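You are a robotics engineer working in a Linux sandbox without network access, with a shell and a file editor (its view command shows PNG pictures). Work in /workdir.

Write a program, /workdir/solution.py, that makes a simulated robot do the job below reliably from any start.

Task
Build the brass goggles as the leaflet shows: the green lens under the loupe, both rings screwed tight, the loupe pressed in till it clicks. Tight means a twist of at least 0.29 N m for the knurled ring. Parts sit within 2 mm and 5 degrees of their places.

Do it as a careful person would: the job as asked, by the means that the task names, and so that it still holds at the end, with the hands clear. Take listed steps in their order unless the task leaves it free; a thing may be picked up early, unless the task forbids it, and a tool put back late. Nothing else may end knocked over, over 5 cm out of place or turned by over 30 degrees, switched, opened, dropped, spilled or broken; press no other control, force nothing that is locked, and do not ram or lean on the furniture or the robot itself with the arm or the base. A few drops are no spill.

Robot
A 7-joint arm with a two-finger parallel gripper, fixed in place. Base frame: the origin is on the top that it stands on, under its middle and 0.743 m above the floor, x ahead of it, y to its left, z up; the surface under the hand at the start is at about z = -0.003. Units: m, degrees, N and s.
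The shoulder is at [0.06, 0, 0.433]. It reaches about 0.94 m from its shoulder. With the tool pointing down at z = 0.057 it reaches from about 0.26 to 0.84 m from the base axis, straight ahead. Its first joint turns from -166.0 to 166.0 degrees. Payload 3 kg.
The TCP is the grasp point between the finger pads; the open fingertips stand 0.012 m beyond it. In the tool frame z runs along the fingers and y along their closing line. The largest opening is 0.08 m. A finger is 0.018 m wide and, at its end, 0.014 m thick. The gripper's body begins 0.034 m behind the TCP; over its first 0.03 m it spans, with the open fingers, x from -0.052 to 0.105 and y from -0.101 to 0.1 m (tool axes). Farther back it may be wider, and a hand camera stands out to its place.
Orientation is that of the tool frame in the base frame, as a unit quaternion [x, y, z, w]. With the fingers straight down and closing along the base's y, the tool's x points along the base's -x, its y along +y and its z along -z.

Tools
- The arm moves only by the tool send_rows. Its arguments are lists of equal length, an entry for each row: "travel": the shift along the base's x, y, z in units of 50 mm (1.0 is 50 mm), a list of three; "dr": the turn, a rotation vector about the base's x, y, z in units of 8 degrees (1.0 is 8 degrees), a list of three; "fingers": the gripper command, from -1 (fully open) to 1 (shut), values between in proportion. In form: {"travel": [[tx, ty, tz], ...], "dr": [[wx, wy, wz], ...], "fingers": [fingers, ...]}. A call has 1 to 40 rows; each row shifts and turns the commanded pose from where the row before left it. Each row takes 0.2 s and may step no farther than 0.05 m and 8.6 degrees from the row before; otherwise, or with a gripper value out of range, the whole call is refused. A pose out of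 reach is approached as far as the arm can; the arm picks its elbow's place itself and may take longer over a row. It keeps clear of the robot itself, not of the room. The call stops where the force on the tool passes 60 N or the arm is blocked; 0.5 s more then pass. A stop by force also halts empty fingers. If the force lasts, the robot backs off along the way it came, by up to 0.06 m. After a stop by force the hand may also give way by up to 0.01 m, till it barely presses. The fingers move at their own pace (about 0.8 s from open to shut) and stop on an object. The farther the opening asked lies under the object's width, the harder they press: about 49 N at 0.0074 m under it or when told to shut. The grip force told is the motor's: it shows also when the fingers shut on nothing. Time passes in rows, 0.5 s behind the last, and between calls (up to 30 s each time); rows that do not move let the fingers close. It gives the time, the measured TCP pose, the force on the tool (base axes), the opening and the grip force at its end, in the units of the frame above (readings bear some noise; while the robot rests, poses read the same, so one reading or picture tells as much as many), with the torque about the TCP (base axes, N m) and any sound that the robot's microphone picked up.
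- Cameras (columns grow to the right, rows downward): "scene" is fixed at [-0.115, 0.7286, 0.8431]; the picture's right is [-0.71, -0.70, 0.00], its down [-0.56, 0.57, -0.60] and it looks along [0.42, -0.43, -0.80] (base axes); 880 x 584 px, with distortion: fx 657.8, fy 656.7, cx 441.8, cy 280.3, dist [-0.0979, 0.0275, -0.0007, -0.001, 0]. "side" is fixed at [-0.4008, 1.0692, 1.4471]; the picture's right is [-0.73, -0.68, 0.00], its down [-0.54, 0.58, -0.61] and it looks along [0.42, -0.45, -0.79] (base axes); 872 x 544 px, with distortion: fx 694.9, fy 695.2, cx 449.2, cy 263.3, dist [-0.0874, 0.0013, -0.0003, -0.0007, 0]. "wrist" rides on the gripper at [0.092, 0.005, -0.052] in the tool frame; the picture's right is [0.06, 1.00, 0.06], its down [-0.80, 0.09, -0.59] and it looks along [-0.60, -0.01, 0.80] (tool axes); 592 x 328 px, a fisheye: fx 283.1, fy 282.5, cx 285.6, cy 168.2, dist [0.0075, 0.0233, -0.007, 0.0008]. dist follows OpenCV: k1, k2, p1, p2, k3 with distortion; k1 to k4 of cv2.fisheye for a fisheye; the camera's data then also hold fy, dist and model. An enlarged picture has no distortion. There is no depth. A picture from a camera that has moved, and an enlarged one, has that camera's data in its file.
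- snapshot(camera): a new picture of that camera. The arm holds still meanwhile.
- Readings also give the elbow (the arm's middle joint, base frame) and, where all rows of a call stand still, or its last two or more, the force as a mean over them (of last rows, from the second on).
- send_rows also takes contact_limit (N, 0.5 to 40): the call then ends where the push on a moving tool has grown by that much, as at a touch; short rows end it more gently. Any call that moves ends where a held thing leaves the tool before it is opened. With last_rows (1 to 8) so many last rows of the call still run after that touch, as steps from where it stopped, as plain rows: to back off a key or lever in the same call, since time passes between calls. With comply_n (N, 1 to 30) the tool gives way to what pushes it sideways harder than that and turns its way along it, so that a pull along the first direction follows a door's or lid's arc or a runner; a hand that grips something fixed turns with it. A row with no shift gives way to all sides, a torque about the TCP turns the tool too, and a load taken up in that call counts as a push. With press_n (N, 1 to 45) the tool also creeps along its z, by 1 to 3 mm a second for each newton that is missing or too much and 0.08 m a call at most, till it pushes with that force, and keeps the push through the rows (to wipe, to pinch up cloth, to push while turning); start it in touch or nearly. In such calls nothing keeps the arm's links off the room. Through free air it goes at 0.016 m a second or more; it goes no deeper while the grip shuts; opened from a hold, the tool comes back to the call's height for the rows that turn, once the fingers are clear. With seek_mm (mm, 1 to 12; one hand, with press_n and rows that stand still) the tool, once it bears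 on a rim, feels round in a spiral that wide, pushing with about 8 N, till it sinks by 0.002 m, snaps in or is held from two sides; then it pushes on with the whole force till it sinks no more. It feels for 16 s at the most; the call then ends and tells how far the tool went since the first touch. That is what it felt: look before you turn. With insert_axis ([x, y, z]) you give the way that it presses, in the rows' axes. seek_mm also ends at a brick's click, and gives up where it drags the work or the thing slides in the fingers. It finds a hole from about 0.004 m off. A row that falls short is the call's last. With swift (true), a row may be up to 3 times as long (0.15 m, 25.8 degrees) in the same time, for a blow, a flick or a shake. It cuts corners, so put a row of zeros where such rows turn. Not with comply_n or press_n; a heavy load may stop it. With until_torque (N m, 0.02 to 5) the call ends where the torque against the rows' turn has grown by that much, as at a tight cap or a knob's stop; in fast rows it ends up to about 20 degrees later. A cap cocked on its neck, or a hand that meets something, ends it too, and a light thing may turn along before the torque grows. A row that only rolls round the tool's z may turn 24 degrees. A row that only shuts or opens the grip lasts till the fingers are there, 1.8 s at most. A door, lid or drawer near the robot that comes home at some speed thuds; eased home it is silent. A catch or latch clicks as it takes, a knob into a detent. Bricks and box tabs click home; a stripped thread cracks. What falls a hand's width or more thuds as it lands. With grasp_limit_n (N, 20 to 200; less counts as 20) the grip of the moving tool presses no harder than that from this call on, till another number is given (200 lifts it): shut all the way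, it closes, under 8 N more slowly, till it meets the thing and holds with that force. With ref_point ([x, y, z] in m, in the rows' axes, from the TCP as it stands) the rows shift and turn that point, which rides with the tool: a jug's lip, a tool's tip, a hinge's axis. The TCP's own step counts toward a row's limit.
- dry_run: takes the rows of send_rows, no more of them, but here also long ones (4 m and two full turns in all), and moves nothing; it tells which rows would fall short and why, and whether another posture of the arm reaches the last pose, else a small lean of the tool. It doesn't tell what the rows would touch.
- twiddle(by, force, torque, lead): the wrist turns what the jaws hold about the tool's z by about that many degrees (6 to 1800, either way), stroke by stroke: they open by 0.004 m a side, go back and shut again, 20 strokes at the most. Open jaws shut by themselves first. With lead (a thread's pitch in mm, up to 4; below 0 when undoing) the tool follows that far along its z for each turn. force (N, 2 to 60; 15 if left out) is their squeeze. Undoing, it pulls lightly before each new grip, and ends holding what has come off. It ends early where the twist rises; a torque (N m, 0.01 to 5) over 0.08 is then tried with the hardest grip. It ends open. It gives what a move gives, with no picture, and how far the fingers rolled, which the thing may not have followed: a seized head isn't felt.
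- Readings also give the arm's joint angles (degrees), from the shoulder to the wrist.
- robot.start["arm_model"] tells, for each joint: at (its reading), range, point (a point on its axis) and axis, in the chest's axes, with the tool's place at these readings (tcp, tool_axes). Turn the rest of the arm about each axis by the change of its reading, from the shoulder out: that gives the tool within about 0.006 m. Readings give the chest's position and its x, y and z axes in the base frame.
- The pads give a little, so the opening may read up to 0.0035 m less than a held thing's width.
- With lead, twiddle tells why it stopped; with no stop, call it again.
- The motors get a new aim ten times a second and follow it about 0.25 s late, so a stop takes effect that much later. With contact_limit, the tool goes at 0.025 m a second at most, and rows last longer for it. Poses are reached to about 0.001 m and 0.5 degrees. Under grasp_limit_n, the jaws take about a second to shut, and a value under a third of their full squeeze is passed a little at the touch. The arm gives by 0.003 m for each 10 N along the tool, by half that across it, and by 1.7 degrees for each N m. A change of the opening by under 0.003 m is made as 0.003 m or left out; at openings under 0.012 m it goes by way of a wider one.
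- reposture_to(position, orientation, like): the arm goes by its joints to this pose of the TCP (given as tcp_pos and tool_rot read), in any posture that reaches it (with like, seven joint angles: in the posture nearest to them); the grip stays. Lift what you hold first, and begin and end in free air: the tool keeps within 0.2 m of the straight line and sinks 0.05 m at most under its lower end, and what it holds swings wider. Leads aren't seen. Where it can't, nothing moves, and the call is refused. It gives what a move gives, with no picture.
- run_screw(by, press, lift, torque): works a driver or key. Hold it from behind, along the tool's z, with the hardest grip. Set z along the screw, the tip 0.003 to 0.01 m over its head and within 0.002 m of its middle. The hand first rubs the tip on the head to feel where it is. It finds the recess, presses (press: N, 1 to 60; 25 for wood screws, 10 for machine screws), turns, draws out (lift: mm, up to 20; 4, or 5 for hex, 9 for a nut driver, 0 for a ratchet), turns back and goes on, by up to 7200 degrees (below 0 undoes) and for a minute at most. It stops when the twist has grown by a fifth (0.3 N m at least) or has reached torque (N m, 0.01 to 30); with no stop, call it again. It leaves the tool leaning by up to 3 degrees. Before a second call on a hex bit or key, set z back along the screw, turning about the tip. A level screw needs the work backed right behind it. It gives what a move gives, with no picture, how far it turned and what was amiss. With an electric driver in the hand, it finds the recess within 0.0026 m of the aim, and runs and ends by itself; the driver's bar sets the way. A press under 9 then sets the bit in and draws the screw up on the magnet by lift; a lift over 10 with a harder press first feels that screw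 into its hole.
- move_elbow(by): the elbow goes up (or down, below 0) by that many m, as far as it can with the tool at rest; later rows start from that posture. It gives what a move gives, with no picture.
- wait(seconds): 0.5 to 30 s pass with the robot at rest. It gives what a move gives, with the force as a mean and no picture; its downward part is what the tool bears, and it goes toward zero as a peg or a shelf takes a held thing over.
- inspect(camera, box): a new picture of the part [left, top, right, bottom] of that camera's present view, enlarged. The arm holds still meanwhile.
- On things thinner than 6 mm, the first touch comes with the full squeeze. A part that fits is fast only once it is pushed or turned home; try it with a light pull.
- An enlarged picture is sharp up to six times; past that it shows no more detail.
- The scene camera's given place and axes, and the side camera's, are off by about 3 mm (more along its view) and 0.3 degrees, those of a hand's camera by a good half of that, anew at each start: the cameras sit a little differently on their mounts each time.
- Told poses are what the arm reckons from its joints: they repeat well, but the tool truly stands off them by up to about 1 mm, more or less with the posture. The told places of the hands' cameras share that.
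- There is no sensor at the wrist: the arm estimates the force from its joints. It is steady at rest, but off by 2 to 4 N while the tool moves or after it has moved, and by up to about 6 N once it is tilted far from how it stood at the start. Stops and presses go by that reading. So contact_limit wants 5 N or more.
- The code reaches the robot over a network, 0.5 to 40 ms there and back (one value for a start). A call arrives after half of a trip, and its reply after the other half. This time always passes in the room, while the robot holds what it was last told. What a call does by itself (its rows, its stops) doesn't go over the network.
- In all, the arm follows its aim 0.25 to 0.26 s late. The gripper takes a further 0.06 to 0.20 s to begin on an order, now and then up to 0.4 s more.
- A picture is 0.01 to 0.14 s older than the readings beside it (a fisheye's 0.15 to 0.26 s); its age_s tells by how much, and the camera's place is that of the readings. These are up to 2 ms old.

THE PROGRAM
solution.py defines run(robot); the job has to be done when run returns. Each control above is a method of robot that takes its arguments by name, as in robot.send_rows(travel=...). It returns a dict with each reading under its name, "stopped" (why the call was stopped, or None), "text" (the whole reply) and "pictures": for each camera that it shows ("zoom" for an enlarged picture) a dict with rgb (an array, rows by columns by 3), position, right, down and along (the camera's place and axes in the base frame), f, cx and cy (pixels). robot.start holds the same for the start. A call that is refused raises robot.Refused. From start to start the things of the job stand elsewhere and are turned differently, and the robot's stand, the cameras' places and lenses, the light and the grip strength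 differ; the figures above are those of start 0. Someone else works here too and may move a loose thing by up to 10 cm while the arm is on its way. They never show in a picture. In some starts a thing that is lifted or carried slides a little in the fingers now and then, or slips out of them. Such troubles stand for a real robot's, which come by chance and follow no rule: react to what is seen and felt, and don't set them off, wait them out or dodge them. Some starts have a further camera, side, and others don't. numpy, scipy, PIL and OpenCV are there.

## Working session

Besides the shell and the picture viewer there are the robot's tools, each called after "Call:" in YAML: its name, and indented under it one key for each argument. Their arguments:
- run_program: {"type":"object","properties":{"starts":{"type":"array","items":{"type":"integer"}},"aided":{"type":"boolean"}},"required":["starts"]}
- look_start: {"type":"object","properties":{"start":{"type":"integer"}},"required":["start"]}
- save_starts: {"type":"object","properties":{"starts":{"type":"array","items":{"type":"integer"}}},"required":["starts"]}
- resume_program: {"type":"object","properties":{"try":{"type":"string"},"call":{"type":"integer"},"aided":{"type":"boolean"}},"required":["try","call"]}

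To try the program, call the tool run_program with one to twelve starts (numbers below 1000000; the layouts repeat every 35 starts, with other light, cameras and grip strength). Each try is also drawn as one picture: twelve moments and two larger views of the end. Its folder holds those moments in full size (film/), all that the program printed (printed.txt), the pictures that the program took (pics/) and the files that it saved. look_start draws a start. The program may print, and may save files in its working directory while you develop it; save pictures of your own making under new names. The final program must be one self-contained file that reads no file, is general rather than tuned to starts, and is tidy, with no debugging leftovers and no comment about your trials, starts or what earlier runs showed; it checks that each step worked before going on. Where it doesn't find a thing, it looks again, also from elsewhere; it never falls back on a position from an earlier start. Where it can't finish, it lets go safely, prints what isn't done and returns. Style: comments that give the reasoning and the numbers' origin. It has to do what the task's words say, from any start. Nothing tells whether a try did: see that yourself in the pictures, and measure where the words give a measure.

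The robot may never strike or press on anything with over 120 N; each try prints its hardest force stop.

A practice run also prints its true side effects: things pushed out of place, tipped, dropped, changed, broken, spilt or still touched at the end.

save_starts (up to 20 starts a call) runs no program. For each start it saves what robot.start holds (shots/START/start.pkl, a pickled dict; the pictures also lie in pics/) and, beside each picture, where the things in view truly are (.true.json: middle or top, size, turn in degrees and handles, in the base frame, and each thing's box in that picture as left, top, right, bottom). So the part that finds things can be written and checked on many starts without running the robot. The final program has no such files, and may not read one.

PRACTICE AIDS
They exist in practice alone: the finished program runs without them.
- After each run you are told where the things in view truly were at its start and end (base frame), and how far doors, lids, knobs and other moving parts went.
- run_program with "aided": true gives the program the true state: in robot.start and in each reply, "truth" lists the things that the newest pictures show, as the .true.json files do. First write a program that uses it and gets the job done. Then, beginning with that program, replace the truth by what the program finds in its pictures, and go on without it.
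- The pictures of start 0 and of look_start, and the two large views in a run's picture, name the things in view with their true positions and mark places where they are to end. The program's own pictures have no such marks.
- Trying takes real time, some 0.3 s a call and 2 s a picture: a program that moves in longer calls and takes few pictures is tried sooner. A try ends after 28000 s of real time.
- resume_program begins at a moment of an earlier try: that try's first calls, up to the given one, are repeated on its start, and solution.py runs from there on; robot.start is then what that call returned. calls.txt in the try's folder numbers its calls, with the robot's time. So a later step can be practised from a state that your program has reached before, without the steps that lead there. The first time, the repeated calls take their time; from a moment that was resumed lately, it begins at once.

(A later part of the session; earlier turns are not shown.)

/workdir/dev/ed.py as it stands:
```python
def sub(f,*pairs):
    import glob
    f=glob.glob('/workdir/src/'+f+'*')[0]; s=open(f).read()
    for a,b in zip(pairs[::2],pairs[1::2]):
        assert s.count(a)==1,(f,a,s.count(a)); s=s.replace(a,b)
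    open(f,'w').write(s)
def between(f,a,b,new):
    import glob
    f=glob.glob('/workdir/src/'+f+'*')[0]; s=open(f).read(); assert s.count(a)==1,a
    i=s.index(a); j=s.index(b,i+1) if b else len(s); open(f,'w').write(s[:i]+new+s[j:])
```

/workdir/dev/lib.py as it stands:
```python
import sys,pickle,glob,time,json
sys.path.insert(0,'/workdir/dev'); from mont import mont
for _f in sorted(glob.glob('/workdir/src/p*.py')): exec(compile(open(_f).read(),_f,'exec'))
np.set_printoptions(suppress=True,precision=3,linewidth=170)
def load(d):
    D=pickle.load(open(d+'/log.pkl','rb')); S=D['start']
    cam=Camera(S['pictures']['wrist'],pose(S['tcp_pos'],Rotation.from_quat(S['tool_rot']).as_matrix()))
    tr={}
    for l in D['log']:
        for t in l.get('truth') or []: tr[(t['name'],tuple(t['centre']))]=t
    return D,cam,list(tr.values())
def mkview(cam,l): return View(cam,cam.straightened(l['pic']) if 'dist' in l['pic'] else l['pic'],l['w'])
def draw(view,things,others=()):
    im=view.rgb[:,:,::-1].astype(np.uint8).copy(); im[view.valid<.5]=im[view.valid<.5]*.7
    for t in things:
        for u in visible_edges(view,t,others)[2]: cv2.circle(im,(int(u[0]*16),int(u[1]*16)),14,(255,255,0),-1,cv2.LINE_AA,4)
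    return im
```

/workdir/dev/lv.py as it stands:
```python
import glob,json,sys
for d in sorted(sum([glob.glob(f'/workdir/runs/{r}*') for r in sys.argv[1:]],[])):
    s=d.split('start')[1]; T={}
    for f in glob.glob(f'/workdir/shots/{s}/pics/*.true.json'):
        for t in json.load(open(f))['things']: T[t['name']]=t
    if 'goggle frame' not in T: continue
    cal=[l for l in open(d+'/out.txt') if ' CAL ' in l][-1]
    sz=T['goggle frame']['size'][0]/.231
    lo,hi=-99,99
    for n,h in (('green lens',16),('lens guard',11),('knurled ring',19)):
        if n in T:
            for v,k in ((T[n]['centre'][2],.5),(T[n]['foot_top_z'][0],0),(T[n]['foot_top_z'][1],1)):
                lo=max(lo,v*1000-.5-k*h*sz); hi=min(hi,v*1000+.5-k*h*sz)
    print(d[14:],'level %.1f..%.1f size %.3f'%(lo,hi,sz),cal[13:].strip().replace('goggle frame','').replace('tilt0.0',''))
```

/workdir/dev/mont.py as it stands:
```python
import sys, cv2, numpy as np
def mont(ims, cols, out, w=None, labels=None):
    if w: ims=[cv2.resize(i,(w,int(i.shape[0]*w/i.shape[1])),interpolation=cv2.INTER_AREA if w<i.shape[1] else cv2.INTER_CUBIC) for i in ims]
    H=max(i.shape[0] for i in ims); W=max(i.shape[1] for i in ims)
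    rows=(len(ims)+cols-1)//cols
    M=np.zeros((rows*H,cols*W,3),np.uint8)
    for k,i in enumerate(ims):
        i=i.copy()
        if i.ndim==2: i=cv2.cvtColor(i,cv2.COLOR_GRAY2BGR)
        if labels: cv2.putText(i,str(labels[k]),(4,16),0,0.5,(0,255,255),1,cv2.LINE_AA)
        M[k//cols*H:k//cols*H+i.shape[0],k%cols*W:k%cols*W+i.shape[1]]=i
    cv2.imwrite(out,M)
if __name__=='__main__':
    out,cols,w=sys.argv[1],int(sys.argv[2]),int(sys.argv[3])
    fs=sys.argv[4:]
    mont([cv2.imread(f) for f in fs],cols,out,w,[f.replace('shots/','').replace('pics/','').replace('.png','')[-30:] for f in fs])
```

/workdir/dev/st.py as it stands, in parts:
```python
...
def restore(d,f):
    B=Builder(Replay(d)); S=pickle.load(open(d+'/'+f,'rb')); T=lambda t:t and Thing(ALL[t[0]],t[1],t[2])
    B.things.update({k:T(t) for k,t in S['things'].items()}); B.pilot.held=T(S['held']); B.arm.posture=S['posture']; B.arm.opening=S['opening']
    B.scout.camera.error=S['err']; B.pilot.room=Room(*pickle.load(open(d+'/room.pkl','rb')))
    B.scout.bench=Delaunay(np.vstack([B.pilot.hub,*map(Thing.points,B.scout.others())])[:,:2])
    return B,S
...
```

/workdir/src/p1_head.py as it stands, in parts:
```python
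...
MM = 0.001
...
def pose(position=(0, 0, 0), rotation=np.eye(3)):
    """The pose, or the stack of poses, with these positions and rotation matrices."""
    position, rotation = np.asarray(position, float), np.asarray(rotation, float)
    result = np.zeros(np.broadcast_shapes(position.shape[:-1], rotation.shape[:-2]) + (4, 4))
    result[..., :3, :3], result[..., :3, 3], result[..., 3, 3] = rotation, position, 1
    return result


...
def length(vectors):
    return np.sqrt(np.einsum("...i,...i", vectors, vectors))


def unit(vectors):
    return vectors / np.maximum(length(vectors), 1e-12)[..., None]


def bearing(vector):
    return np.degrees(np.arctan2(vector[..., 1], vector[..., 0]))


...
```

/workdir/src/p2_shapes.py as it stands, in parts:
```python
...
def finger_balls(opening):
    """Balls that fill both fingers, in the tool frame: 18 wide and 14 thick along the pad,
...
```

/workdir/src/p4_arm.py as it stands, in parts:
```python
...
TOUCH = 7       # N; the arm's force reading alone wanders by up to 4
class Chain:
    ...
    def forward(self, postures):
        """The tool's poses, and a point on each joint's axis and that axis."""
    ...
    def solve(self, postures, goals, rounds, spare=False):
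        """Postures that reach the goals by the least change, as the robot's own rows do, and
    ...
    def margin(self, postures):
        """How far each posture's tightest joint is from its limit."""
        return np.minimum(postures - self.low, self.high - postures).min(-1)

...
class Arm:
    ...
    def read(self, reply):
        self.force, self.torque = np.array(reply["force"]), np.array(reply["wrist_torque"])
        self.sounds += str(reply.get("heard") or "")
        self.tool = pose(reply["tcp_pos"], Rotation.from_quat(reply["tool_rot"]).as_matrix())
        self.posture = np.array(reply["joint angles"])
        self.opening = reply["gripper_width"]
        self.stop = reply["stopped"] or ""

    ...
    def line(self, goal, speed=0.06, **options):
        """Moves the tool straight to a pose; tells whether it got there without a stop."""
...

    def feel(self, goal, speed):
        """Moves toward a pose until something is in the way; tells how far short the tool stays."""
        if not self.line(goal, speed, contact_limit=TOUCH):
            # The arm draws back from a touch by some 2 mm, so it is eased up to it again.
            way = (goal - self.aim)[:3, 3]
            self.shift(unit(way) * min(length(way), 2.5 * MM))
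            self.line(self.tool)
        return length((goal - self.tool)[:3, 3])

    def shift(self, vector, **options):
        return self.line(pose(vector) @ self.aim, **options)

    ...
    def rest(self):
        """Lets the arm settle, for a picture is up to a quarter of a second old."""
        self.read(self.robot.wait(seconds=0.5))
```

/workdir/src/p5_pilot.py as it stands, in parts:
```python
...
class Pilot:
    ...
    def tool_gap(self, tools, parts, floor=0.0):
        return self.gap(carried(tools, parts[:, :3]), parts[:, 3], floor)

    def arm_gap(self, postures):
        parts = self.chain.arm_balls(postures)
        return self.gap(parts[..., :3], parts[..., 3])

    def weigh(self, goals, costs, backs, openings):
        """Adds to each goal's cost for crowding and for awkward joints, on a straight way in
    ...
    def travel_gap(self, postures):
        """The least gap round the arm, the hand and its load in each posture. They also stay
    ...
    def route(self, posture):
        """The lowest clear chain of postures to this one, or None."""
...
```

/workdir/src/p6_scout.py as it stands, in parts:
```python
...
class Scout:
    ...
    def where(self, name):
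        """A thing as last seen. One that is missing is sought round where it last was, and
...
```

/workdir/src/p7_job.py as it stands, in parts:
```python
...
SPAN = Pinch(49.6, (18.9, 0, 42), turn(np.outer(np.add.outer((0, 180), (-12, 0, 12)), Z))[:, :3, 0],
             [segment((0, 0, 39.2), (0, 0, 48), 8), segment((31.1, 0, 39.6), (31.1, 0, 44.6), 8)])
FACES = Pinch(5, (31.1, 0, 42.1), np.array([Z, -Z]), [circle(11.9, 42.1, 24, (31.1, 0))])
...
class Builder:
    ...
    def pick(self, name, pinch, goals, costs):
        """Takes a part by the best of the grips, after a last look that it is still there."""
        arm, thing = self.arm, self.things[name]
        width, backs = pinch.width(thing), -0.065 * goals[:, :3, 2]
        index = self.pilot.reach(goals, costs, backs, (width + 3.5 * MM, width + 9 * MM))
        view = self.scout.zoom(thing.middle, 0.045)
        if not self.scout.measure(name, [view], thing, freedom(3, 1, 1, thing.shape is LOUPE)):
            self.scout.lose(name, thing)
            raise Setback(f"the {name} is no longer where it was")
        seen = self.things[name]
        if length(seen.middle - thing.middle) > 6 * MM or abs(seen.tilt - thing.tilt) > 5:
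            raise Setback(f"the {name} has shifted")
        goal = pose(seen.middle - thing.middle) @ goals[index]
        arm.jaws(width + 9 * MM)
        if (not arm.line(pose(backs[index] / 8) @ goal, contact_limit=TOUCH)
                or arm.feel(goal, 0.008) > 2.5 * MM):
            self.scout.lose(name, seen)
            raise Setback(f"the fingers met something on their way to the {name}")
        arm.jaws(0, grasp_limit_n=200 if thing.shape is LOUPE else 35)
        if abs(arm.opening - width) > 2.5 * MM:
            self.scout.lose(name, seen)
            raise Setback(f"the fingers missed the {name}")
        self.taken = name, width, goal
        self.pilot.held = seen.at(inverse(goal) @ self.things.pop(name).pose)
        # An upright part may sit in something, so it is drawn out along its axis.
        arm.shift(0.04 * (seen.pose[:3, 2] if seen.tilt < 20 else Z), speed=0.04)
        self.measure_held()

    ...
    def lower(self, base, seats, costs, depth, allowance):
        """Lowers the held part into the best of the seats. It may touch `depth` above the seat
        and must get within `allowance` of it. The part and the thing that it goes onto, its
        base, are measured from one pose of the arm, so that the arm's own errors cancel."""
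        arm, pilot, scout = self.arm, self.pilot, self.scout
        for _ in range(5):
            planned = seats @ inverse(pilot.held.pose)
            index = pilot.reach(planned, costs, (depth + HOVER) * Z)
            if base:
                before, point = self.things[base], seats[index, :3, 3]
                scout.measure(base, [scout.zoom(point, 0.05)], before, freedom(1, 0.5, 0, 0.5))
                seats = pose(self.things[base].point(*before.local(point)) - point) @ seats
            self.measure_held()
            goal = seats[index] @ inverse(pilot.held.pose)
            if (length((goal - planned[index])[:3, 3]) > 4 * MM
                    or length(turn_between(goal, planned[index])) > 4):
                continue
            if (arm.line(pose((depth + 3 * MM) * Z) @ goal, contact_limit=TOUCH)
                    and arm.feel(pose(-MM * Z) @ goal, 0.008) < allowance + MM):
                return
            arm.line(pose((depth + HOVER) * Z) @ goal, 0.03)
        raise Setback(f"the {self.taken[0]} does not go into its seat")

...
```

Call:
run_program:
  starts: [1,2,3,7,16,20,25,31]
  aided: true

```text
start 1: the program ran to its end; ended at 352 s after 190 calls; force stops 0; side effects: none; picture: runs/016_start1/film.png
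truly, at the start (base frame, m): 
truly, at the end (base frame, m): red lens middle [0.27, 0.215, 0.001], turned 99.0 degrees; lens guard middle [0.414, 0.376, -0.002], turned 99.0 degrees; green lens middle [0.422, 0.479, 0.001], turned 56.0 degrees; lens guard middle [0.4, 0.29, -0.002], turned -46.0 degrees; knurled ring middle [0.223, 0.744, 0.003], turned 64.0 degrees; knurled ring middle [0.356, 0.029, 0.003], turned -94.0 degrees; clip-on loupe middle [0.309, 0.378, 0.04], turned -94.0 degrees; goggle frame middle [0.306, 0.428, 0.019], turned -94.0 degrees; leaflet middle [0.605, 0.391, 0.131], turned -97.0 degrees
The goggles are built.

start 2: the program ran to its end; ended at 317 s after 166 calls; force stops 0; side effects: none; picture: runs/016_start2/film.png
truly, at the start (base frame, m): red lens middle [0.0, -0.204, 0.001], turned 128.0 degrees; lens guard middle [0.187, -0.559, -0.001], turned -58.0 degrees; green lens middle [0.102, -0.789, 0.001], turned -59.0 degrees; lens guard middle [0.175, -0.369, -0.001], turned 122.0 degrees; knurled ring middle [0.287, -0.679, 0.003], turned 63.0 degrees; knurled ring middle [-0.164, -0.521, 0.003], turned 163.0 degrees; clip-on loupe middle [0.131, -0.463, 0.004], turned 59.0 degrees; goggle frame middle [0.089, -0.581, 0.018], turned 132.0 degrees; rivet box middle [-0.272, -0.219, 0.019], turned -141.0 degrees
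truly, at the end (base frame, m): red lens middle [0.0, -0.204, 0.001], turned 128.0 degrees; lens guard middle [0.187, -0.559, -0.001], turned -58.0 degrees; green lens middle [0.102, -0.789, 0.001], turned -59.0 degrees; lens guard middle [0.175, -0.369, -0.001], turned 122.0 degrees; knurled ring middle [0.287, -0.679, 0.003], turned 63.0 degrees; knurled ring middle [-0.164, -0.521, 0.003], turned 163.0 degrees; clip-on loupe middle [0.053, -0.55, 0.039], turned 131.0 degrees; goggle frame middle [0.089, -0.581, 0.018], turned 131.0 degrees; leaflet middle [-0.075, -0.84, 0.117], turned 138.0 degrees
The goggles are built.

start 3: the program ran to its end; ended at 465 s after 266 calls; force stops 0; side effects: none; picture: runs/016_start3/film.png
truly, at the start (base frame, m): red lens middle [0.266, 0.206, -0.001], turned -68.0 degrees; lens guard middle [0.398, 0.403, -0.003], turned 167.0 degrees; green lens middle [0.24, 0.321, -0.001], turned 100.0 degrees; lens guard middle [0.362, 0.554, -0.003], turned -173.0 degrees; knurled ring middle [0.298, 0.737, 0.001], turned 68.0 degrees; knurled ring middle [0.104, 0.48, 0.001], turned -71.0 degrees; clip-on loupe middle [0.381, 0.526, 0.005], turned -161.0 degrees; gold filament spool middle [0.548, 0.055, 0.023], turned -104.0 degrees; rivet box middle [0.288, -0.001, 0.017], turned 5.0 degrees; leaflet middle [0.562, 0.433, 0.129], turned -92.0 degrees
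truly, at the end (base frame, m): red lens middle [0.266, 0.206, -0.001], turned -68.0 degrees; lens guard middle [0.398, 0.403, -0.003], turned 167.0 degrees; green lens middle [0.24, 0.321, -0.001], turned 100.0 degrees; lens guard middle [0.362, 0.554, -0.003], turned -173.0 degrees; knurled ring middle [0.298, 0.737, 0.001], turned 68.0 degrees; knurled ring middle [0.104, 0.48, 0.001], turned -71.0 degrees; clip-on loupe middle [0.098, 0.36, 0.002], turned -109.0 degrees; goggle frame middle [0.285, 0.488, 0.015], turned -93.0 degrees; rivet box middle [0.288, -0.001, 0.017], turned 5.0 degrees; leaflet middle [0.562, 0.433, 0.129], turned -92.0 degrees
Stopped because the hand finds no room there. Not done: click the loupe in; take the hand away

start 7: the program ran to its end; ended at 306 s after 163 calls; force stops 0; side effects: none; picture: runs/016_start7/film.png
truly, at the start (base frame, m): red lens middle [0.152, 0.327, 0.002], turned -177.0 degrees; lens guard middle [0.117, 0.503, -0.001], turned 5.0 degrees; green lens middle [0.332, 0.677, 0.002], turned -78.0 degrees; lens guard middle [0.192, 0.444, -0.001], turned 6.0 degrees; knurled ring middle [0.403, 0.525, 0.003], turned -84.0 degrees; knurled ring middle [0.416, 0.461, 0.003], turned -90.0 degrees; clip-on loupe middle [0.379, 0.2, 0.013], turned -7.0 degrees; goggle frame middle [0.284, 0.524, 0.018], turned -87.0 degrees
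truly, at the end (base frame, m): red lens middle [0.152, 0.327, 0.002], turned -177.0 degrees; lens guard middle [0.117, 0.503, -0.001], turned 5.0 degrees; green lens middle [0.332, 0.677, 0.002], turned -78.0 degrees; lens guard middle [0.192, 0.444, -0.001], turned 6.0 degrees; knurled ring middle [0.403, 0.525, 0.003], turned -84.0 degrees; knurled ring middle [0.416, 0.461, 0.003], turned -90.0 degrees; clip-on loupe middle [0.293, 0.481, 0.037], turned -89.0 degrees; goggle frame middle [0.284, 0.524, 0.018], turned -88.0 degrees; leaflet middle [0.57, 0.596, 0.125], turned -88.0 degrees
The goggles are built.

start 16: the program ran to its end; ended at 404 s after 224 calls; force stops 0; side effects: none; picture: runs/016_start16/film.png
truly, at the start (base frame, m): red lens middle [0.267, -0.323, 0.008], turned -163.0 degrees; lens guard middle [0.186, -0.102, 0.006], turned 66.0 degrees; green lens middle [0.157, -0.196, 0.008], turned -50.0 degrees; lens guard middle [0.374, -0.123, 0.006], turned -30.0 degrees; knurled ring middle [0.297, 0.138, 0.01], turned -48.0 degrees; knurled ring middle [0.373, -0.483, 0.01], turned -82.0 degrees; clip-on loupe middle [0.186, -0.42, 0.011], turned -114.0 degrees; rivet box middle [0.279, -0.602, 0.024], turned -6.0 degrees
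truly, at the end (base frame, m): red lens middle [0.267, -0.323, 0.008], turned -163.0 degrees; lens guard middle [0.186, -0.102, 0.006], turned 66.0 degrees; green lens middle [0.157, -0.196, 0.008], turned -50.0 degrees; lens guard middle [0.374, -0.123, 0.006], turned -30.0 degrees; knurled ring middle [0.297, 0.138, 0.01], turned -48.0 degrees; knurled ring middle [0.373, -0.483, 0.01], turned -82.0 degrees; clip-on loupe middle [0.285, -0.142, 0.049], turned -93.0 degrees; goggle frame middle [0.281, -0.091, 0.027], turned -93.0 degrees; leaflet middle [0.554, -0.053, 0.125], turned -87.0 degrees
The goggles are built.

start 20: the program ran to its end; ended at 309 s after 158 calls; force stops 0; side effects: none; picture: runs/016_start20/film.png
truly, at the start (base frame, m): red lens middle [0.255, 0.613, 0.005], turned 125.0 degrees; lens guard middle [0.172, 0.735, 0.003], turned -99.0 degrees; green lens middle [0.295, 0.1, 0.005], turned 98.0 degrees; lens guard middle [0.374, 0.296, 0.003], turned -159.0 degrees; knurled ring middle [0.383, 0.734, 0.007], turned -15.0 degrees; knurled ring middle [0.297, 0.204, 0.007], turned 85.0 degrees; clip-on loupe middle [0.467, 0.215, 0.007], turned 96.0 degrees; goggle frame middle [0.337, 0.48, 0.023], turned -91.0 degrees
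truly, at the end (base frame, m): red lens middle [0.255, 0.613, 0.005], turned 125.0 degrees; lens guard middle [0.172, 0.735, 0.003], turned -99.0 degrees; green lens middle [0.295, 0.1, 0.005], turned 98.0 degrees; lens guard middle [0.374, 0.296, 0.003], turned -159.0 degrees; knurled ring middle [0.383, 0.734, 0.007], turned -15.0 degrees; knurled ring middle [0.297, 0.204, 0.007], turned 85.0 degrees; clip-on loupe middle [0.343, 0.431, 0.044], turned -93.0 degrees; goggle frame middle [0.337, 0.48, 0.023], turned -91.0 degrees; leaflet middle [0.631, 0.451, 0.121], turned -89.0 degrees
The goggles are built.

start 25: the program ran to its end; ended at 488 s after 285 calls; force stops 0; side effects: none; picture: runs/016_start25/film.png
truly, at the start (base frame, m): red lens middle [0.629, 0.051, 0.003], turned -138.0 degrees; lens guard middle [0.51, -0.017, 0.001], turned 163.0 degrees; green lens middle [0.422, 0.172, 0.003], turned -146.0 degrees; lens guard middle [0.34, 0.009, 0.001], turned -31.0 degrees; knurled ring middle [0.746, 0.272, 0.005], turned -59.0 degrees; knurled ring middle [0.714, 0.119, 0.005], turned 78.0 degrees; clip-on loupe middle [0.301, 0.043, 0.006], turned -101.0 degrees; goggle frame middle [0.542, 0.12, 0.021], turned -132.0 degrees; leaflet middle [0.818, -0.027, 0.12], turned -134.0 degrees
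truly, at the end (base frame, m): red lens middle [0.636, 0.052, 0.003], turned -138.0 degrees; lens guard middle [0.51, -0.017, 0.001], turned 163.0 degrees; green lens middle [0.422, 0.172, 0.003], turned -146.0 degrees; lens guard middle [0.338, 0.012, 0.001], turned -32.0 degrees; knurled ring middle [0.746, 0.272, 0.005], turned -59.0 degrees; knurled ring middle [0.714, 0.119, 0.005], turned 78.0 degrees; clip-on loupe middle [0.513, 0.078, 0.044], turned -132.0 degrees; goggle frame middle [0.542, 0.12, 0.021], turned -132.0 degrees; leaflet middle [0.818, -0.027, 0.12], turned -134.0 degrees
The goggles are built.

start 31: the program ran to its end; ended at 607 s after 346 calls; force stops 0; side effects: none; picture: runs/016_start31/film.png
truly, at the start (base frame, m): red lens middle [0.527, 0.239, 0.004], turned 102.0 degrees; lens guard middle [0.184, -0.045, 0.001], turned 36.0 degrees; green lens middle [0.61, 0.116, 0.004], turned -62.0 degrees; lens guard middle [0.527, 0.019, 0.001], turned 97.0 degrees; knurled ring middle [0.418, 0.316, 0.006], turned -159.0 degrees; knurled ring middle [0.712, 0.108, 0.006], turned 99.0 degrees; clip-on loupe middle [0.237, -0.212, 0.006], turned -26.0 degrees; goggle frame middle [0.437, 0.089, 0.022], turned -133.0 degrees; leaflet middle [0.584, -0.163, 0.12], turned -130.0 degrees
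truly, at the end (base frame, m): red lens middle [0.527, 0.239, 0.004], turned 102.0 degrees; lens guard middle [0.184, -0.045, 0.001], turned 36.0 degrees; green lens middle [0.61, 0.116, 0.004], turned -62.0 degrees; lens guard middle [0.527, 0.019, 0.001], turned 97.0 degrees; knurled ring middle [0.418, 0.316, 0.006], turned -159.0 degrees; knurled ring middle [0.712, 0.108, 0.006], turned 99.0 degrees; clip-on loupe middle [0.408, 0.049, 0.043], turned -133.0 degrees; goggle frame middle [0.437, 0.089, 0.022], turned -133.0 degrees; leaflet middle [0.584, -0.163, 0.12], turned -130.0 degrees
The goggles are built.
```

```bash
cd /workdir; python3 dev/sum.py 016; python3 dev/lv.py 016 | cut -c1-110
```

```text
016_start1 OK 920s miss0 low [0.79, 0.8] [@85 noroom] LAY@85 snap@182(19.0) rss276 cpu238
016_start2 OK 896s miss0 low [0.78, 0.79] snap@158(14.4) rss283 cpu227
016_start3 Stopped because the hand finds no room there. Not done: clic 810s miss0 low [0.78, 0.79] [@86 noroom] LAY@86 rss265 cpu180
016_start7 OK 858s miss0 low [0.76, 0.82] snap@155(22.0) rss265 cpu211
016_start16 OK 958s miss0 low [0.75, 0.77] [@103 noroom] LAY@103 snap@214(36.5) rss292 cpu243
016_start20 OK 859s miss0 low [0.74, 0.76] snap@149(14.7) rss281 cpu212
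016_start25 OK 978s miss1 low [0.76, 0.78] [@123 part slipped out of the fingers] snap@276(17.0) rss289 cpu251
016_start31 OK 1021s miss1 low [0.8, 0.8] [@179 loupe does not go into its seat] [@234 noroom] snap@336(21.5) rss281 cpu275
016_start2 level -7.0..-6.6 size 1.004 0.81  [  90.9 -578.9   -6.5]  yaw131.8 s1.0007 [ 0.7 -1.6 -0.7] [-1.9 -
016_start20 level -3.2..-3.2 size 1.035 0.78  [334.2 480.2  -2.8]  yaw-90.9 s1.0278 [-0.5  0.1  4.8] [-0.9 -0.
016_start25 level -5.2..-5.0 size 1.065 0.83  [539.6 122.   -4.2]  yaw-132.5 s1.0597 [-1.1  0.5  0.4] [ 0.2  0
016_start31 level -4.3..-4.2 size 1.030 0.82  [434.9  90.8  -3.8]  yaw-133.1 s1.0285 [-2.7 -0.1  1.3] [ 0.5 -0
016_start7 level -6.0..-5.8 size 0.939 0.83  [281.7 523.4  -6.2]  yaw-87.3 s0.9367 [-0.9 -2.1  1. ] [-0.8  0.7
```

```bash
cd /workdir
cat > dev/v.sh <<'E'
#!/bin/bash
# v.sh RUN START A B [grep -v pattern]
awk "\$2>=$3 && \$2<=$4" /workdir/runs/$1_start$2/out.txt | awk '!/weigh/ || /ok 0/' | grep -vE "MEAS True|repo|${5:-ZZZ}" | cut -c6- | sed -E "s/\{'contact_limit': 7\}/CL/; s/\{'stopped': .stopped in (row [0-9]+):/\1/; s/ s[01]\.[0-9]+$//; s/send t[0-9]+//; s/\[0\. 0\. 0\.\] r0/jaws/; s/ Tz -?0\.[01][0-9]?//; s/ best inf.*//" | tr -s ' ' | cut -c1-150
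E
chmod +x dev/v.sh; dev/v.sh 016 3 86 165 "jaws" | tail -28; echo; dev/v.sh 016 31 120 180 jaws | tail -32
```

```text
105 [-0.1 -0.3 1.5] r0 p [113.9 361.7 13.8] F [0.8, 0.5, -1.1] w3.7/53 
106 jaws p [113.8 361.6 13.9] F [1.0, 0.5, -1.4] w13.8/0 
107 [ 0. 0. 50.] r0 p [113.9 361.4 63.8] F [0.9, -0.5, -0.8] w13.8/0 
108 jaws p [113.9 361.5 63.6] F [0.9, -0.4, -0.8] w80.0/0 
118 FIT#14 0.81 loupe [ 67.5 350.7 -2.6] tilt89.5 yaw71.8 d [-0.2 0.3 -0.4] r [ 0.1 -0.6 1.6]
118 weigh 16 ok 0
118 weigh 16 ok 0
118 weigh 16 ok 0
125 FIT#15 0.88 loupe [ 67.3 350.4 -3.4] tilt89.1 yaw71.8 d [-0.3 -0.3 -0.6] r [ 0. -0.3 -0.1]
126 jaws p [160.2 338.4 50.9] F [0.2, -1.3, 1.8] Tz 0.21 w55.9/0 
127 [-40.3 13.2 -38.6] r0 CL p [119.6 350.8 13.1] F [2.0, -0.5, 1.8] w55.9/0 
128 [-5.7 1.9 -5.4] r0 CL p [113.7 352.4 7. ] F [0.3, 0.0, 1.0] w55.9/0 
129 jaws {'grasp_limit_n': 200} p [113.9 352.5 7. ] F [0.2, 0.1, 1.1] w45.4/53 
130 [ 0. 0. 40.] r0 p [113.4 352.9 47.3] F [-0.4, 0.4, 0.0] w45.4/53 
132 FIT#16 0.75 loupe [ 67. 350.5 38.5] tilt89.9 yaw71.4 d [0.3 0.3 1.4] r [ 1.2 0.6 -0.3]
132 SETBACK the hand finds no room there
135 [ 0. 0. -30.] r0 CL p [113.8 353.4 7.7] F [0.2, 0.9, 1.9] Tz 0.27 w45.4/53 
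136 jaws p [113.8 353.4 7.6] F [0.3, 0.8, 2.0] Tz 0.25 w55.4/0 
137 [ 0. 0. 50.] r0 p [114. 353.5 57.7] F [1.1, -0.9, 1.8] w55.4/0 
138 jaws p [114. 353.5 57.7] F [0.9, -1.1, 1.7] w80.0/0 
138 STEP fit_loupe
151 SEARCH loupe 0.59[ 99 340 -3] 0.32[113 346 0] 0.28[ 87 342 -5] 0.26[121 336 0]
162 FIT#17 0.79 loupe [ 67.5 351.4 -2.5] tilt89.6 yaw71.5 d [0.3 0.1 1.7] r [-0.9 -1.2 0.1]
162 ROOM 16317
162 STEP stand_loupe
162 weigh 16 ok 0
162 weigh 16 ok 0
162 weigh 16 ok 0

131 FIT#14 0.85 loupe [ 259.2 -238.1 38.1] tilt69.5 yaw178.4 d [ 0.1 1.6 -2. ] r [-0.9 -2.1 -0.5]
137 FIT#15 0.86 loupe stand [ 298.2 -178.8 -4.3] tilt0.1 yaw-133.2 d [-0.3 0.4 -0.2] r [-0. 0. -0.1]
139 FIT#16 0.84 loupe [ 298.3 -179.5 42.3] tilt0.4 yaw4.3 d [ 0. -0.6 -0.3] r [-0.4 -0. 2.4]
140 [ 0.2 -0. -18.9] r-2 CL p [ 317.6 -168.4 70. ] F [-0.9, 0.4, 1.1] w50.5/30 
141 [ 0. 0. -14.8] r0 CL p [ 317.4 -169. 64.4] F [0.8, -1.9, 0.6] w50.5/30 row 7 TOUCH
142 [-0. 0.1 -2.5] r0 p [ 317.5 -168.8 62. ] F [1.0, -1.8, 1.1] w50.5/30 
143 [0.1 0.1 0.1] r-0 p [ 317.4 -168.8 62.1] F [1.0, -1.9, 1.1] w50.5/31 
144 [-0.1 0.1 27. ] r-0 p [ 317.6 -168.7 88.7] F [1.0, 0.7, 1.2] w50.5/30 
147 FIT#17 0.90 loupe stand [ 298.3 -178.6 -4.4] tilt0.1 yaw-133.2 d [ 0.1 0.2 -0.1] r [-0. 0. -0.]
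149 FIT#18 0.85 loupe [ 298.2 -180.2 42. ] tilt1.9 yaw1.8 d [-0. -0.2 0.2] r [-2. 0.2 0.1]
150 [ 0.1 0.2 -18.8] r-0 CL p [ 317.5 -168.8 69.8] F [-0.6, 0.3, 0.0] w50.5/30 
151 [ 0. 0. -14.8] r0 CL p [ 317.2 -168.6 64.2] F [1.1, -0.5, 0.9] w50.5/29 row 7 TOUCH
152 [ 0.1 0. -2.5] r0 p [ 317.4 -168.8 62.3] F [0.9, -0.3, 1.7] w50.5/30 
153 [ 0.1 -0.2 0.6] r0 p [ 317.4 -168.8 62.3] F [0.9, -0.3, 1.5] w50.5/30 
154 [ 0.1 0.3 26.8] r-0 p [ 317.4 -167.8 89.5] F [0.3, -1.1, 0.5] w50.5/30 
157 FIT#19 0.87 loupe stand [ 298.4 -178.7 -4.1] tilt0.1 yaw-133.2 d [ 0.1 -0. 0.3] r [-0. 0. -0.]
159 FIT#20 0.80 loupe [ 298. -180.3 42.8] tilt1.6 yaw1.3 d [-0.1 -0.7 0.4] r [-1.7 0.1 -0.6]
160 [ 0. 0.4 -18.5] r1 CL p [ 317.8 -168.3 70.4] F [2.3, -0.2, 1.2] Tz -0.21 w50.5/30 
161 [ 0. 0. -14.8] r0 CL p [ 317.3 -169. 65.3] F [3.5, 1.1, 1.1] Tz -0.25 w50.5/29 row 6 TOUCH
162 [ 0. 0.2 -2.5] r0 p [ 317.3 -168.8 64.9] F [2.4, -2.0, 10.5] w50.5/30 
163 [-0. -0. 2.1] r0 p [ 317.3 -168.4 65.1] F [1.9, -0.6, 4.0] w50.5/30 
164 [ 0.2 0.7 24.7] r0 p [ 317. -167.7 88.8] F [2.8, 0.5, 0.6] Tz -0.23 w50.5/30 
167 FIT#21 0.88 loupe stand [ 298.4 -178.8 -4.2] tilt0.1 yaw-133.2 d [-0. -0.1 -0.1] r [-0. 0. 0.]
169 FIT#22 0.83 loupe [ 298. -179.1 42.8] tilt0.9 yaw0.9 d [ 0. -0.4 0.1] r [-0.7 0.1 -0.9]
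170 [ -0.2 0.3 -19. ] r1 CL p [ 317.5 -168.2 70.5] F [1.0, 0.2, 1.1] w50.5/30 
171 [ 0. 0. -14.8] r0 CL p [ 317.5 -168.4 64.9] F [2.5, 0.4, -0.1] w50.5/30 row 7 TOUCH
172 [-0.1 0.2 -2.5] r0 p [ 317. -167.6 62.6] F [2.3, 1.0, 0.6] w50.5/30 
173 [-0.4 0.6 0.2] r0 p [ 316.9 -167.5 62.6] F [1.2, -1.5, 1.3] w50.5/30 
174 [ 0.3 -0.2 26.9] r-0 p [ 317.7 -166.5 90. ] F [0.5, 1.3, -0.3] w50.5/29 
177 FIT#23 0.88 loupe stand [ 298.3 -178.9 -4.1] tilt0.1 yaw-133.2 d [-0.1 -0.1 0.1] r [-0. 0. 0.]
179 FIT#24 0.83 loupe [ 298.6 -181.7 42.9] tilt3.8 yaw4.4 d [-0.2 -0.7 0.3] r [-3.9 0.2 2.5]
179 SETBACK the loupe does not go into its seat
```

```bash
cd /workdir && python3 dev/mont.py my/m.png 2 600 runs/016_start31/f01{5,6}_0.jpg; dev/v.sh 016 31 180 315 jaws | grep -E "FIT|SETB|TOUCH|\-14\.8" | tail -12; for s in 1 2 7 16 20 25; do grep -A7 -E "FIT.*loupe stand" runs/016_start$s/out.txt | tail -8 | grep -E "FIT|send" | cut -c6-135 | tr -s ' ' | head -4; done
```

```text
234 SETBACK the hand finds no room there
262 FIT#29 0.80 loupe [ 261.2 -236.7 -1. ] tilt68.3 yaw-178.7 d [-0.4 -1.1 1.7] r [-1. -1.1 0.7]
267 FIT#30 0.84 loupe [ 260.9 -236.7 -0.8] tilt68.7 yaw-179.1 d [-0.1 0.1 -0.1] r [-0.4 -0.3 -0.6]
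274 FIT#31 0.84 loupe [ 261.2 -235.3 37.9] tilt69.0 yaw-178.4 d [ 0.3 1.6 -1.2] r [-0.3 0.2 0.7]
280 FIT#32 0.88 loupe stand [ 298.5 -178.7 -4.4] tilt0.1 yaw-133.2 d [ 0.2 0.2 -0.3] r [-0. 0. 0.]
282 FIT#33 0.82 loupe [ 298.5 -180. 42.2] tilt0.2 yaw2.7 d [ 0.1 -0.6 0.1] r [0.1 0.2 0.7]
284 [ 0. 0. -14.8] r0 CL p [ 317.6 -170.2 64.6] F [0.1, -0.3, 1.8] w50.8/30 row 6 TOUCH
290 FIT#34 0.86 loupe stand [ 298.2 -178.9 -4.4] tilt0.1 yaw-133.3 d [-0.4 -0.2 0. ] r [-0. 0. -0.1]
292 FIT#35 0.83 loupe [ 298.7 -179.2 41.8] tilt1.2 yaw1.8 d [-0.2 -0.2 0. ] r [-1.2 0.1 0.1]
294 [ 0. 0. -14.8] r0 CL p [ 317.8 -170.5 55.6] F [0.9, 0.4, 2.4] w50.8/30 row 10 TOUCH
311 FIT#36 0.80 loupe [ 297.7 -179.7 9.8] tilt6.5 yaw2.3 d [ 3.6 -0.1 0.4] r [-0.4 6.5 0.3]
314 FIT#37 0.84 loupe [ 298.2 -178.9 10.4] tilt6.5 yaw2.0 d [0.5 0.4 0.6] r [ 0.6 0. -0.4]
135 FIT#17 0.94 loupe stand [367.3 132.9 -7.4] tilt0.1 yaw-94.3 d [-0.5 -0.1 0.1] r [-0. -0. -0.1] s1.043
137 FIT#18 0.84 loupe [369. 133. 40.3] tilt1.2 yaw-140.1 d [ 0.4 -0.4 1. ] r [ 0.1 -1.2 -0.8] s1.043
138 send t256 [ -0.5 0.1 -19.5] r1 {'contact_limit': 7} p [354.3 116.2 66.4] F [0.8, -5.4, -0.5] Tz -0.13 w50.4/48 
139 send t259 [ 0. 0. -15.] r0 {'contact_limit': 7} p [354.7 116.6 52.5] F [1.9, -6.9, 0.6] Tz -0.14 w50.4/48 {'stopped': "sto
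118 FIT#13 0.86 loupe stand [-165.3 -419.8 -7.1] tilt0.0 yaw131.7 d [ 0.6 0.1 -0.5] r [-0. -0. -0.1] s1.001
120 FIT#14 0.72 loupe [-164.3 -420.3 38.7] tilt0.4 yaw-93.6 d [ 0.9 -0.3 -0.3] r [-0.1 -0.4 -0.5] s1.001
121 send t229 [ 0.2 0.4 -19.4] r0 {'contact_limit': 7} p [-162.2 -439.5 66.2] F [0.7, -3.3, 2.6] Tz -0.11 w48.3/50 
122 send t231 [ 0. 0. -14.5] r0 {'contact_limit': 7} p [-161.8 -439.9 52.3] F [4.0, -3.0, 4.2] Tz -0.15 w48.3/50 
113 FIT#15 0.87 loupe stand [379.4 237.4 -6.4] tilt0.1 yaw-87.4 d [-0.1 0. -0.2] r [-0. 0. -0.1] s0.937
115 FIT#16 0.81 loupe [378.7 237.7 37.6] tilt0.3 yaw47.0 d [-0.9 0.3 -0.1] r [-0.4 -0.2 -0.4] s0.937
116 send t216 [ -0. -0.3 -19.1] r0 {'contact_limit': 7} p [386.8 256.5 61.9] F [1.1, -0.1, 0.4] Tz -0.06 w45.2/33 
117 send t218 [ 0. 0. -13.8] r0 {'contact_limit': 7} p [388.1 255.5 50. ] F [1.2, -2.4, 4.0] Tz 0.01 w45.2/32 
156 FIT#17 0.90 loupe stand [ 346.8 -385.9 -0.4] tilt0.3 yaw-93.5 d [-0.5 -0.8 -0.4] r [ 0. -0. -0.1] s1.073
158 FIT#18 0.74 loupe [ 345. -385.3 48.7] tilt1.1 yaw-50.2 d [-2.9 -1.1 1.2] r [ 0.7 -0.5 -1.7] s1.073
159 send t289 [ 2.7 0.7 -20.3] r2 {'contact_limit': 7} p [ 367.5 -397.4 76.6] F [-2.7, -0.8, 2.7] Tz 0.05 w51.7/49 
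160 send t292 [ 0. 0. -15.3] r0 {'contact_limit': 7} p [ 366.5 -397.5 61.8] F [-4.5, -0.5, 3.5] Tz 0.29 w51.7/49 
109 FIT#13 0.88 loupe stand [415.5 188.8 -3.2] tilt0.1 yaw-90.9 d [ 0.5 -0.1 0. ] r [ 0. -0. 0.] s1.028
111 FIT#14 0.71 loupe [415.2 188.8 42.8] tilt0.4 yaw-47.5 d [ 0.1 -0.2 -0.2] r [ 0.1 -0.4 -1.7] s1.028
112 send t215 [ 0.7 0.3 -19. ] r2 {'contact_limit': 7} p [433.7 180.3 71.9] F [-2.6, -0.4, -1.3] Tz 0.0 w50.5/44 
113 send t218 [ 0. 0. -14.8] r0 {'contact_limit': 7} p [433.6 180.6 58.3] F [-3.5, 0.1, 2.3] Tz -0.05 w50.5/44 
238 FIT#19 0.90 loupe stand [ 406.8 -148.7 -4.7] tilt0.0 yaw-132.0 d [ 0.5 0.9 -0.1] r [0. 0. 0.4] s1.060
240 FIT#20 0.74 loupe [ 407.3 -148.9 42.2] tilt1.0 yaw90.2 d [1.1 1.1 0.2] r [-0.8 0.4 -2.4] s1.060
241 send t400 [ -1.4 0.2 -18.4] r2 {'contact_limit': 7} p [ 408.8 -128.3 73.5] F [1.9, -0.6, -0.4] Tz -0.08 w50.8/66 
242 send t403 [ 0. 0. -15.1] r0 {'contact_limit': 7} p [ 409.2 -128. 58.7] F [2.4, -1.1, 0.4] Tz -0.01 w50.8/66 grep: warning: stray \ before -
```

View /workdir/my/m.png

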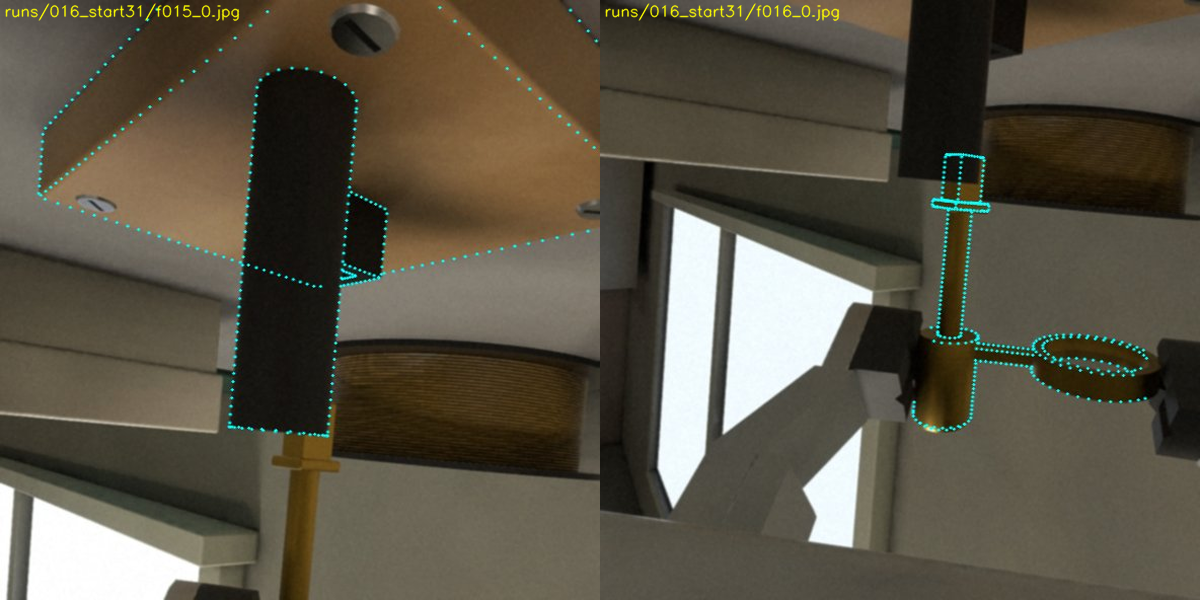

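```bash
cd /workdir && python3 - <<'E'
exec(open('/workdir/dev/ed.py').read())
between('p4','    def feel(','    def shift(','''    def feel(self, goal):
        """Creeps toward a pose until something is in the way; tells how far short it stays."""
        unloaded = self.force
        if not self.line(goal, 0.008, contact_limit=TOUCH):
            # The arm draws back from a touch by some 2 mm, and a part that only caught on a
            # chamfer slides on; so it goes on in steps, by the force read at rest.
            way = (goal - self.aim)[:3, 3]
            steps = int(length(way) / (1.2 * MM)) + 1
            for _ in range(steps):
                self.shift(way / steps)
                if (unloaded - self.force) @ unit(way) > TOUCH:
                    break
            self.line(self.tool)
        return length((goal - self.tool)[:3, 3])

''')
sub('p7','arm.feel(goal, 0.008)','arm.feel(goal)','@ goal, 0.008) < allow','@ goal) < allow')
E
cat > dev/w.py <<'E'
# why no room: w.py RUNDIR sbN.pkl
exec(open('/workdir/dev/st.py').read())
B,S=restore(sys.argv[1],sys.argv[2]); P=B.pilot
goals,costs,backs,op=S['weigh']
c,q=P.weigh(goals,costs,backs,op)
ways=[pose(s*backs)@goals for s in (0,.15,.4,.7,1)]
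hg=np.min([P.tool_gap(g,P.hand) for g in ways],0)/MM; fg=np.min([P.tool_gap(g,np.vstack([finger_balls(o) for o in op])) for g in ways],0)/MM
best=np.full(len(goals),-99.);ag=best.copy(); outward = bearing(goals[:, :3, 3] - P.hub)
for twist,roll in itertools.product((-80,0,80),(-135,45)):
    qq,ok=P.chain.solve(np.outer(outward, np.eye(7)[0]) + (0, 20, 0, 130, twist, 40, roll),goals,35,True)
    m=np.where(ok,P.chain.margin(qq),-99); ag=np.where(m>best,P.arm_gap(qq)/MM,ag); best=np.maximum(best,m)
print(len(goals),'posture',B.arm.posture)
for i in np.lexsort((-np.minimum(hg,fg*3),c))[:6]:
    print(i,(goals[i,:3,3]/MM).round(),'z',goals[i,:3,2].round(2),'cost %.1f hand %.1f fing %.1f margin %.0f arm %.0f'%(c[i],hg[i],fg[i],best[i],ag[i]),q[i].round(),np.isfinite(c[i]) and P.route(q[i]) is not None)
E
python3 dev/w.py runs/016_start3 sb132.pkl; python3 dev/w.py runs/016_start31 sb234.pkl; grep -E "^ *[0-9]+ (118|132) " runs/016_start3/out.txt | cut -c1-150;  grep -E "^ *[0-9]+ 23[1-4] " runs/016_start31/out.txt | cut -c1-150
```

```text
4 posture [ 49.   38.9  15.2 141.4  76.7  38.7   3.3]
1 [364. 210.  48.] z [ 0.32 -0.59 -0.74] cost 1.8 hand 24.9 fing 6.9 margin 27 arm 56 [126.  69. -52. 143.  48.  33.  91.] False
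2 [337. 205.  48.] z [ 0.59  0.32 -0.74] cost inf hand 26.6 fing 5.4 margin -99 arm -99 [0. 0. 0. 0. 0. 0. 0.] False
0 [368. 183.  48.] z [-0.59 -0.32 -0.74] cost inf hand -16.9 fing 4.2 margin 44 arm 56 [0. 0. 0. 0. 0. 0. 0.] False
3 [342. 179.  48.] z [-0.32  0.59 -0.74] cost inf hand -20.0 fing 19.0 margin 29 arm 65 [0. 0. 0. 0. 0. 0. 0.] False
4 posture [ -1.7  34.5 -27.9 155.7 158.1  23.3  88.2]
1 [ 317. -170.   55.] z [ 0.03 -0.83 -0.55] cost inf hand 1.5 fing 6.7 margin 22 arm 67 [0. 0. 0. 0. 0. 0. 0.] False
2 [ 289. -160.   55.] z [ 0.84  0.03 -0.55] cost inf hand 1.3 fing 6.8 margin 14 arm 73 [0. 0. 0. 0. 0. 0. 0.] False
3 [ 279. -188.   55.] z [-0.03  0.84 -0.55] cost inf hand 1.3 fing 20.2 margin 39 arm 76 [0. 0. 0. 0. 0. 0. 0.] False
0 [ 307. -198.   55.] z [-0.83 -0.03 -0.55] cost inf hand -13.6 fing 5.9 margin 34 arm 51 [0. 0. 0. 0. 0. 0. 0.] False
 532 118 FIT#14 0.81 loupe [ 67.5 350.7  -2.6] tilt89.5 yaw71.8 d [-0.2  0.3 -0.4] r [ 0.1 -0.6  1.6] s0.943
 532 118 MEAS True 0.81 loupe
 536 118 weigh 16 ok 0 best inf tilt 180 q [0 0 0 0 0 0 0] 0.1s
 537 118 weigh 16 ok 8 best 5.5 tilt 41 q [  38   31    7  141  -69   47 -189] 1.0s
 538 118 weigh 16 ok 0 best inf tilt 180 q [0 0 0 0 0 0 0] 0.5s
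 538 118 weigh 16 ok 0 best inf tilt 180 q [0 0 0 0 0 0 0] 0.0s
 538 118 weigh 16 ok 6 best 10.7 tilt 48 q [ 47  37   9 140  69  43   4] 0.4s
 556 132 FIT#16 0.75 loupe [ 67.  350.5  38.5] tilt89.9 yaw71.4 d [0.3 0.3 1.4] r [ 1.2  0.6 -0.3] s0.943
 557 132 weigh 4 ok 1 best 1.8 tilt 42 q [125  68 -51 143  48  32  91] 0.7s
 558 132 SETBACK the hand finds no room there
 735 231 send t410 [0. 0. 0.] r0 {'grasp_limit_n': 200} p [ 237.5 -197.    19.1] F [0.8, 0.5, 1.0] Tz 0.03 w50.8/30 
 736 232 send t412 [ 0.  0. 40.] r0  p [ 237.2 -196.7   59.3] F [3.6, -0.4, -1.4] Tz -0.13 w50.8/30 
 740 234 FIT#28 0.79 loupe [ 261.5 -235.3   39.4] tilt69.3 yaw-179.1 d [ 0.2  1.8 -1. ] r [-0.8 -0.9 -0.1] s1.029
 740 234 weigh 4 ok 0 best inf tilt 57 q [0 0 0 0 0 0 0] 0.0s
 740 234 SETBACK the hand finds no room there
```

```bash
cd /workdir && cat > dev/w2.py <<'E'
exec(open('/workdir/dev/w.py').read())
posture=q[c.argmin()]; self=P
ends = np.array([self.arm.posture, posture])
tools, end_gaps = self.chain.forward(ends)[0], self.travel_gap(ends); print(end_gaps,P.arm_gap(ends))
for height, inward in ((0, 0), (0.11, 0), (0.16, 0), (0.24, 0), (0.24, 1), (0.4, 1)):
    spokes = (tools[:, :3, 3] - self.hub) * (1, 1, 0)
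    shifts = (np.outer((height - tools[:, 2, 3]).clip(0), Z) + inward * (0.38 * unit(spokes) - spokes))
    vias, reached = self.chain.solve(ends, pose(shifts) @ tools, 25)
    stops = [ends[0], *vias[reached & (length(shifts) > 5 * MM)], ends[1]]
    path = np.vstack([np.linspace(first, last, int(np.abs(last - first).max() / 1.5) + 5) for first, last in zip(stops, stops[1:])])
    away = length(path[:, None] - ends)
    wanted = np.minimum(12 * MM, (end_gaps - MM + away * MM / 2).min(1))
    g=self.travel_gap(path); i=(g-wanted).argmin()
    print(height,inward,reached,i,len(path),'gap %.0f wanted %.0f arm %.0f'%(g[i]/MM,wanted[i]/MM,P.arm_gap(path)[i]/MM),path[i].round())
E
python3 dev/w2.py runs/016_start3 sb132.pkl | tail -7
```

```text
[0.013 0.019] [0.076 0.041]
0 0 [ True  True] 29 63 gap -78 wanted 12 arm 38 [ 85.  53. -16. 142.  63.  36.  44.]
0.11 0 [ True  True] 43 79 gap -41 wanted 12 arm 76 [ 91.  47. -22. 147.  59.  39.  53.]
0.16 0 [ True  True] 46 95 gap -29 wanted 12 arm 76 [ 85.  36. -18. 151.  58.  43.  49.]
0.24 0 [ True  True] 99 124 gap -40 wanted 12 arm -40 [145.  61. -81. 153.  32.  47.  89.]
0.24 1 [ True  True] 97 121 gap -30 wanted 12 arm -30 [142.  61. -80. 151.  32.  47.  88.]
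0.4 1 [ True  True] 127 172 gap -64 wanted 12 arm -64 [ 151.   60. -104.  147.   18.   65.   82.]
```

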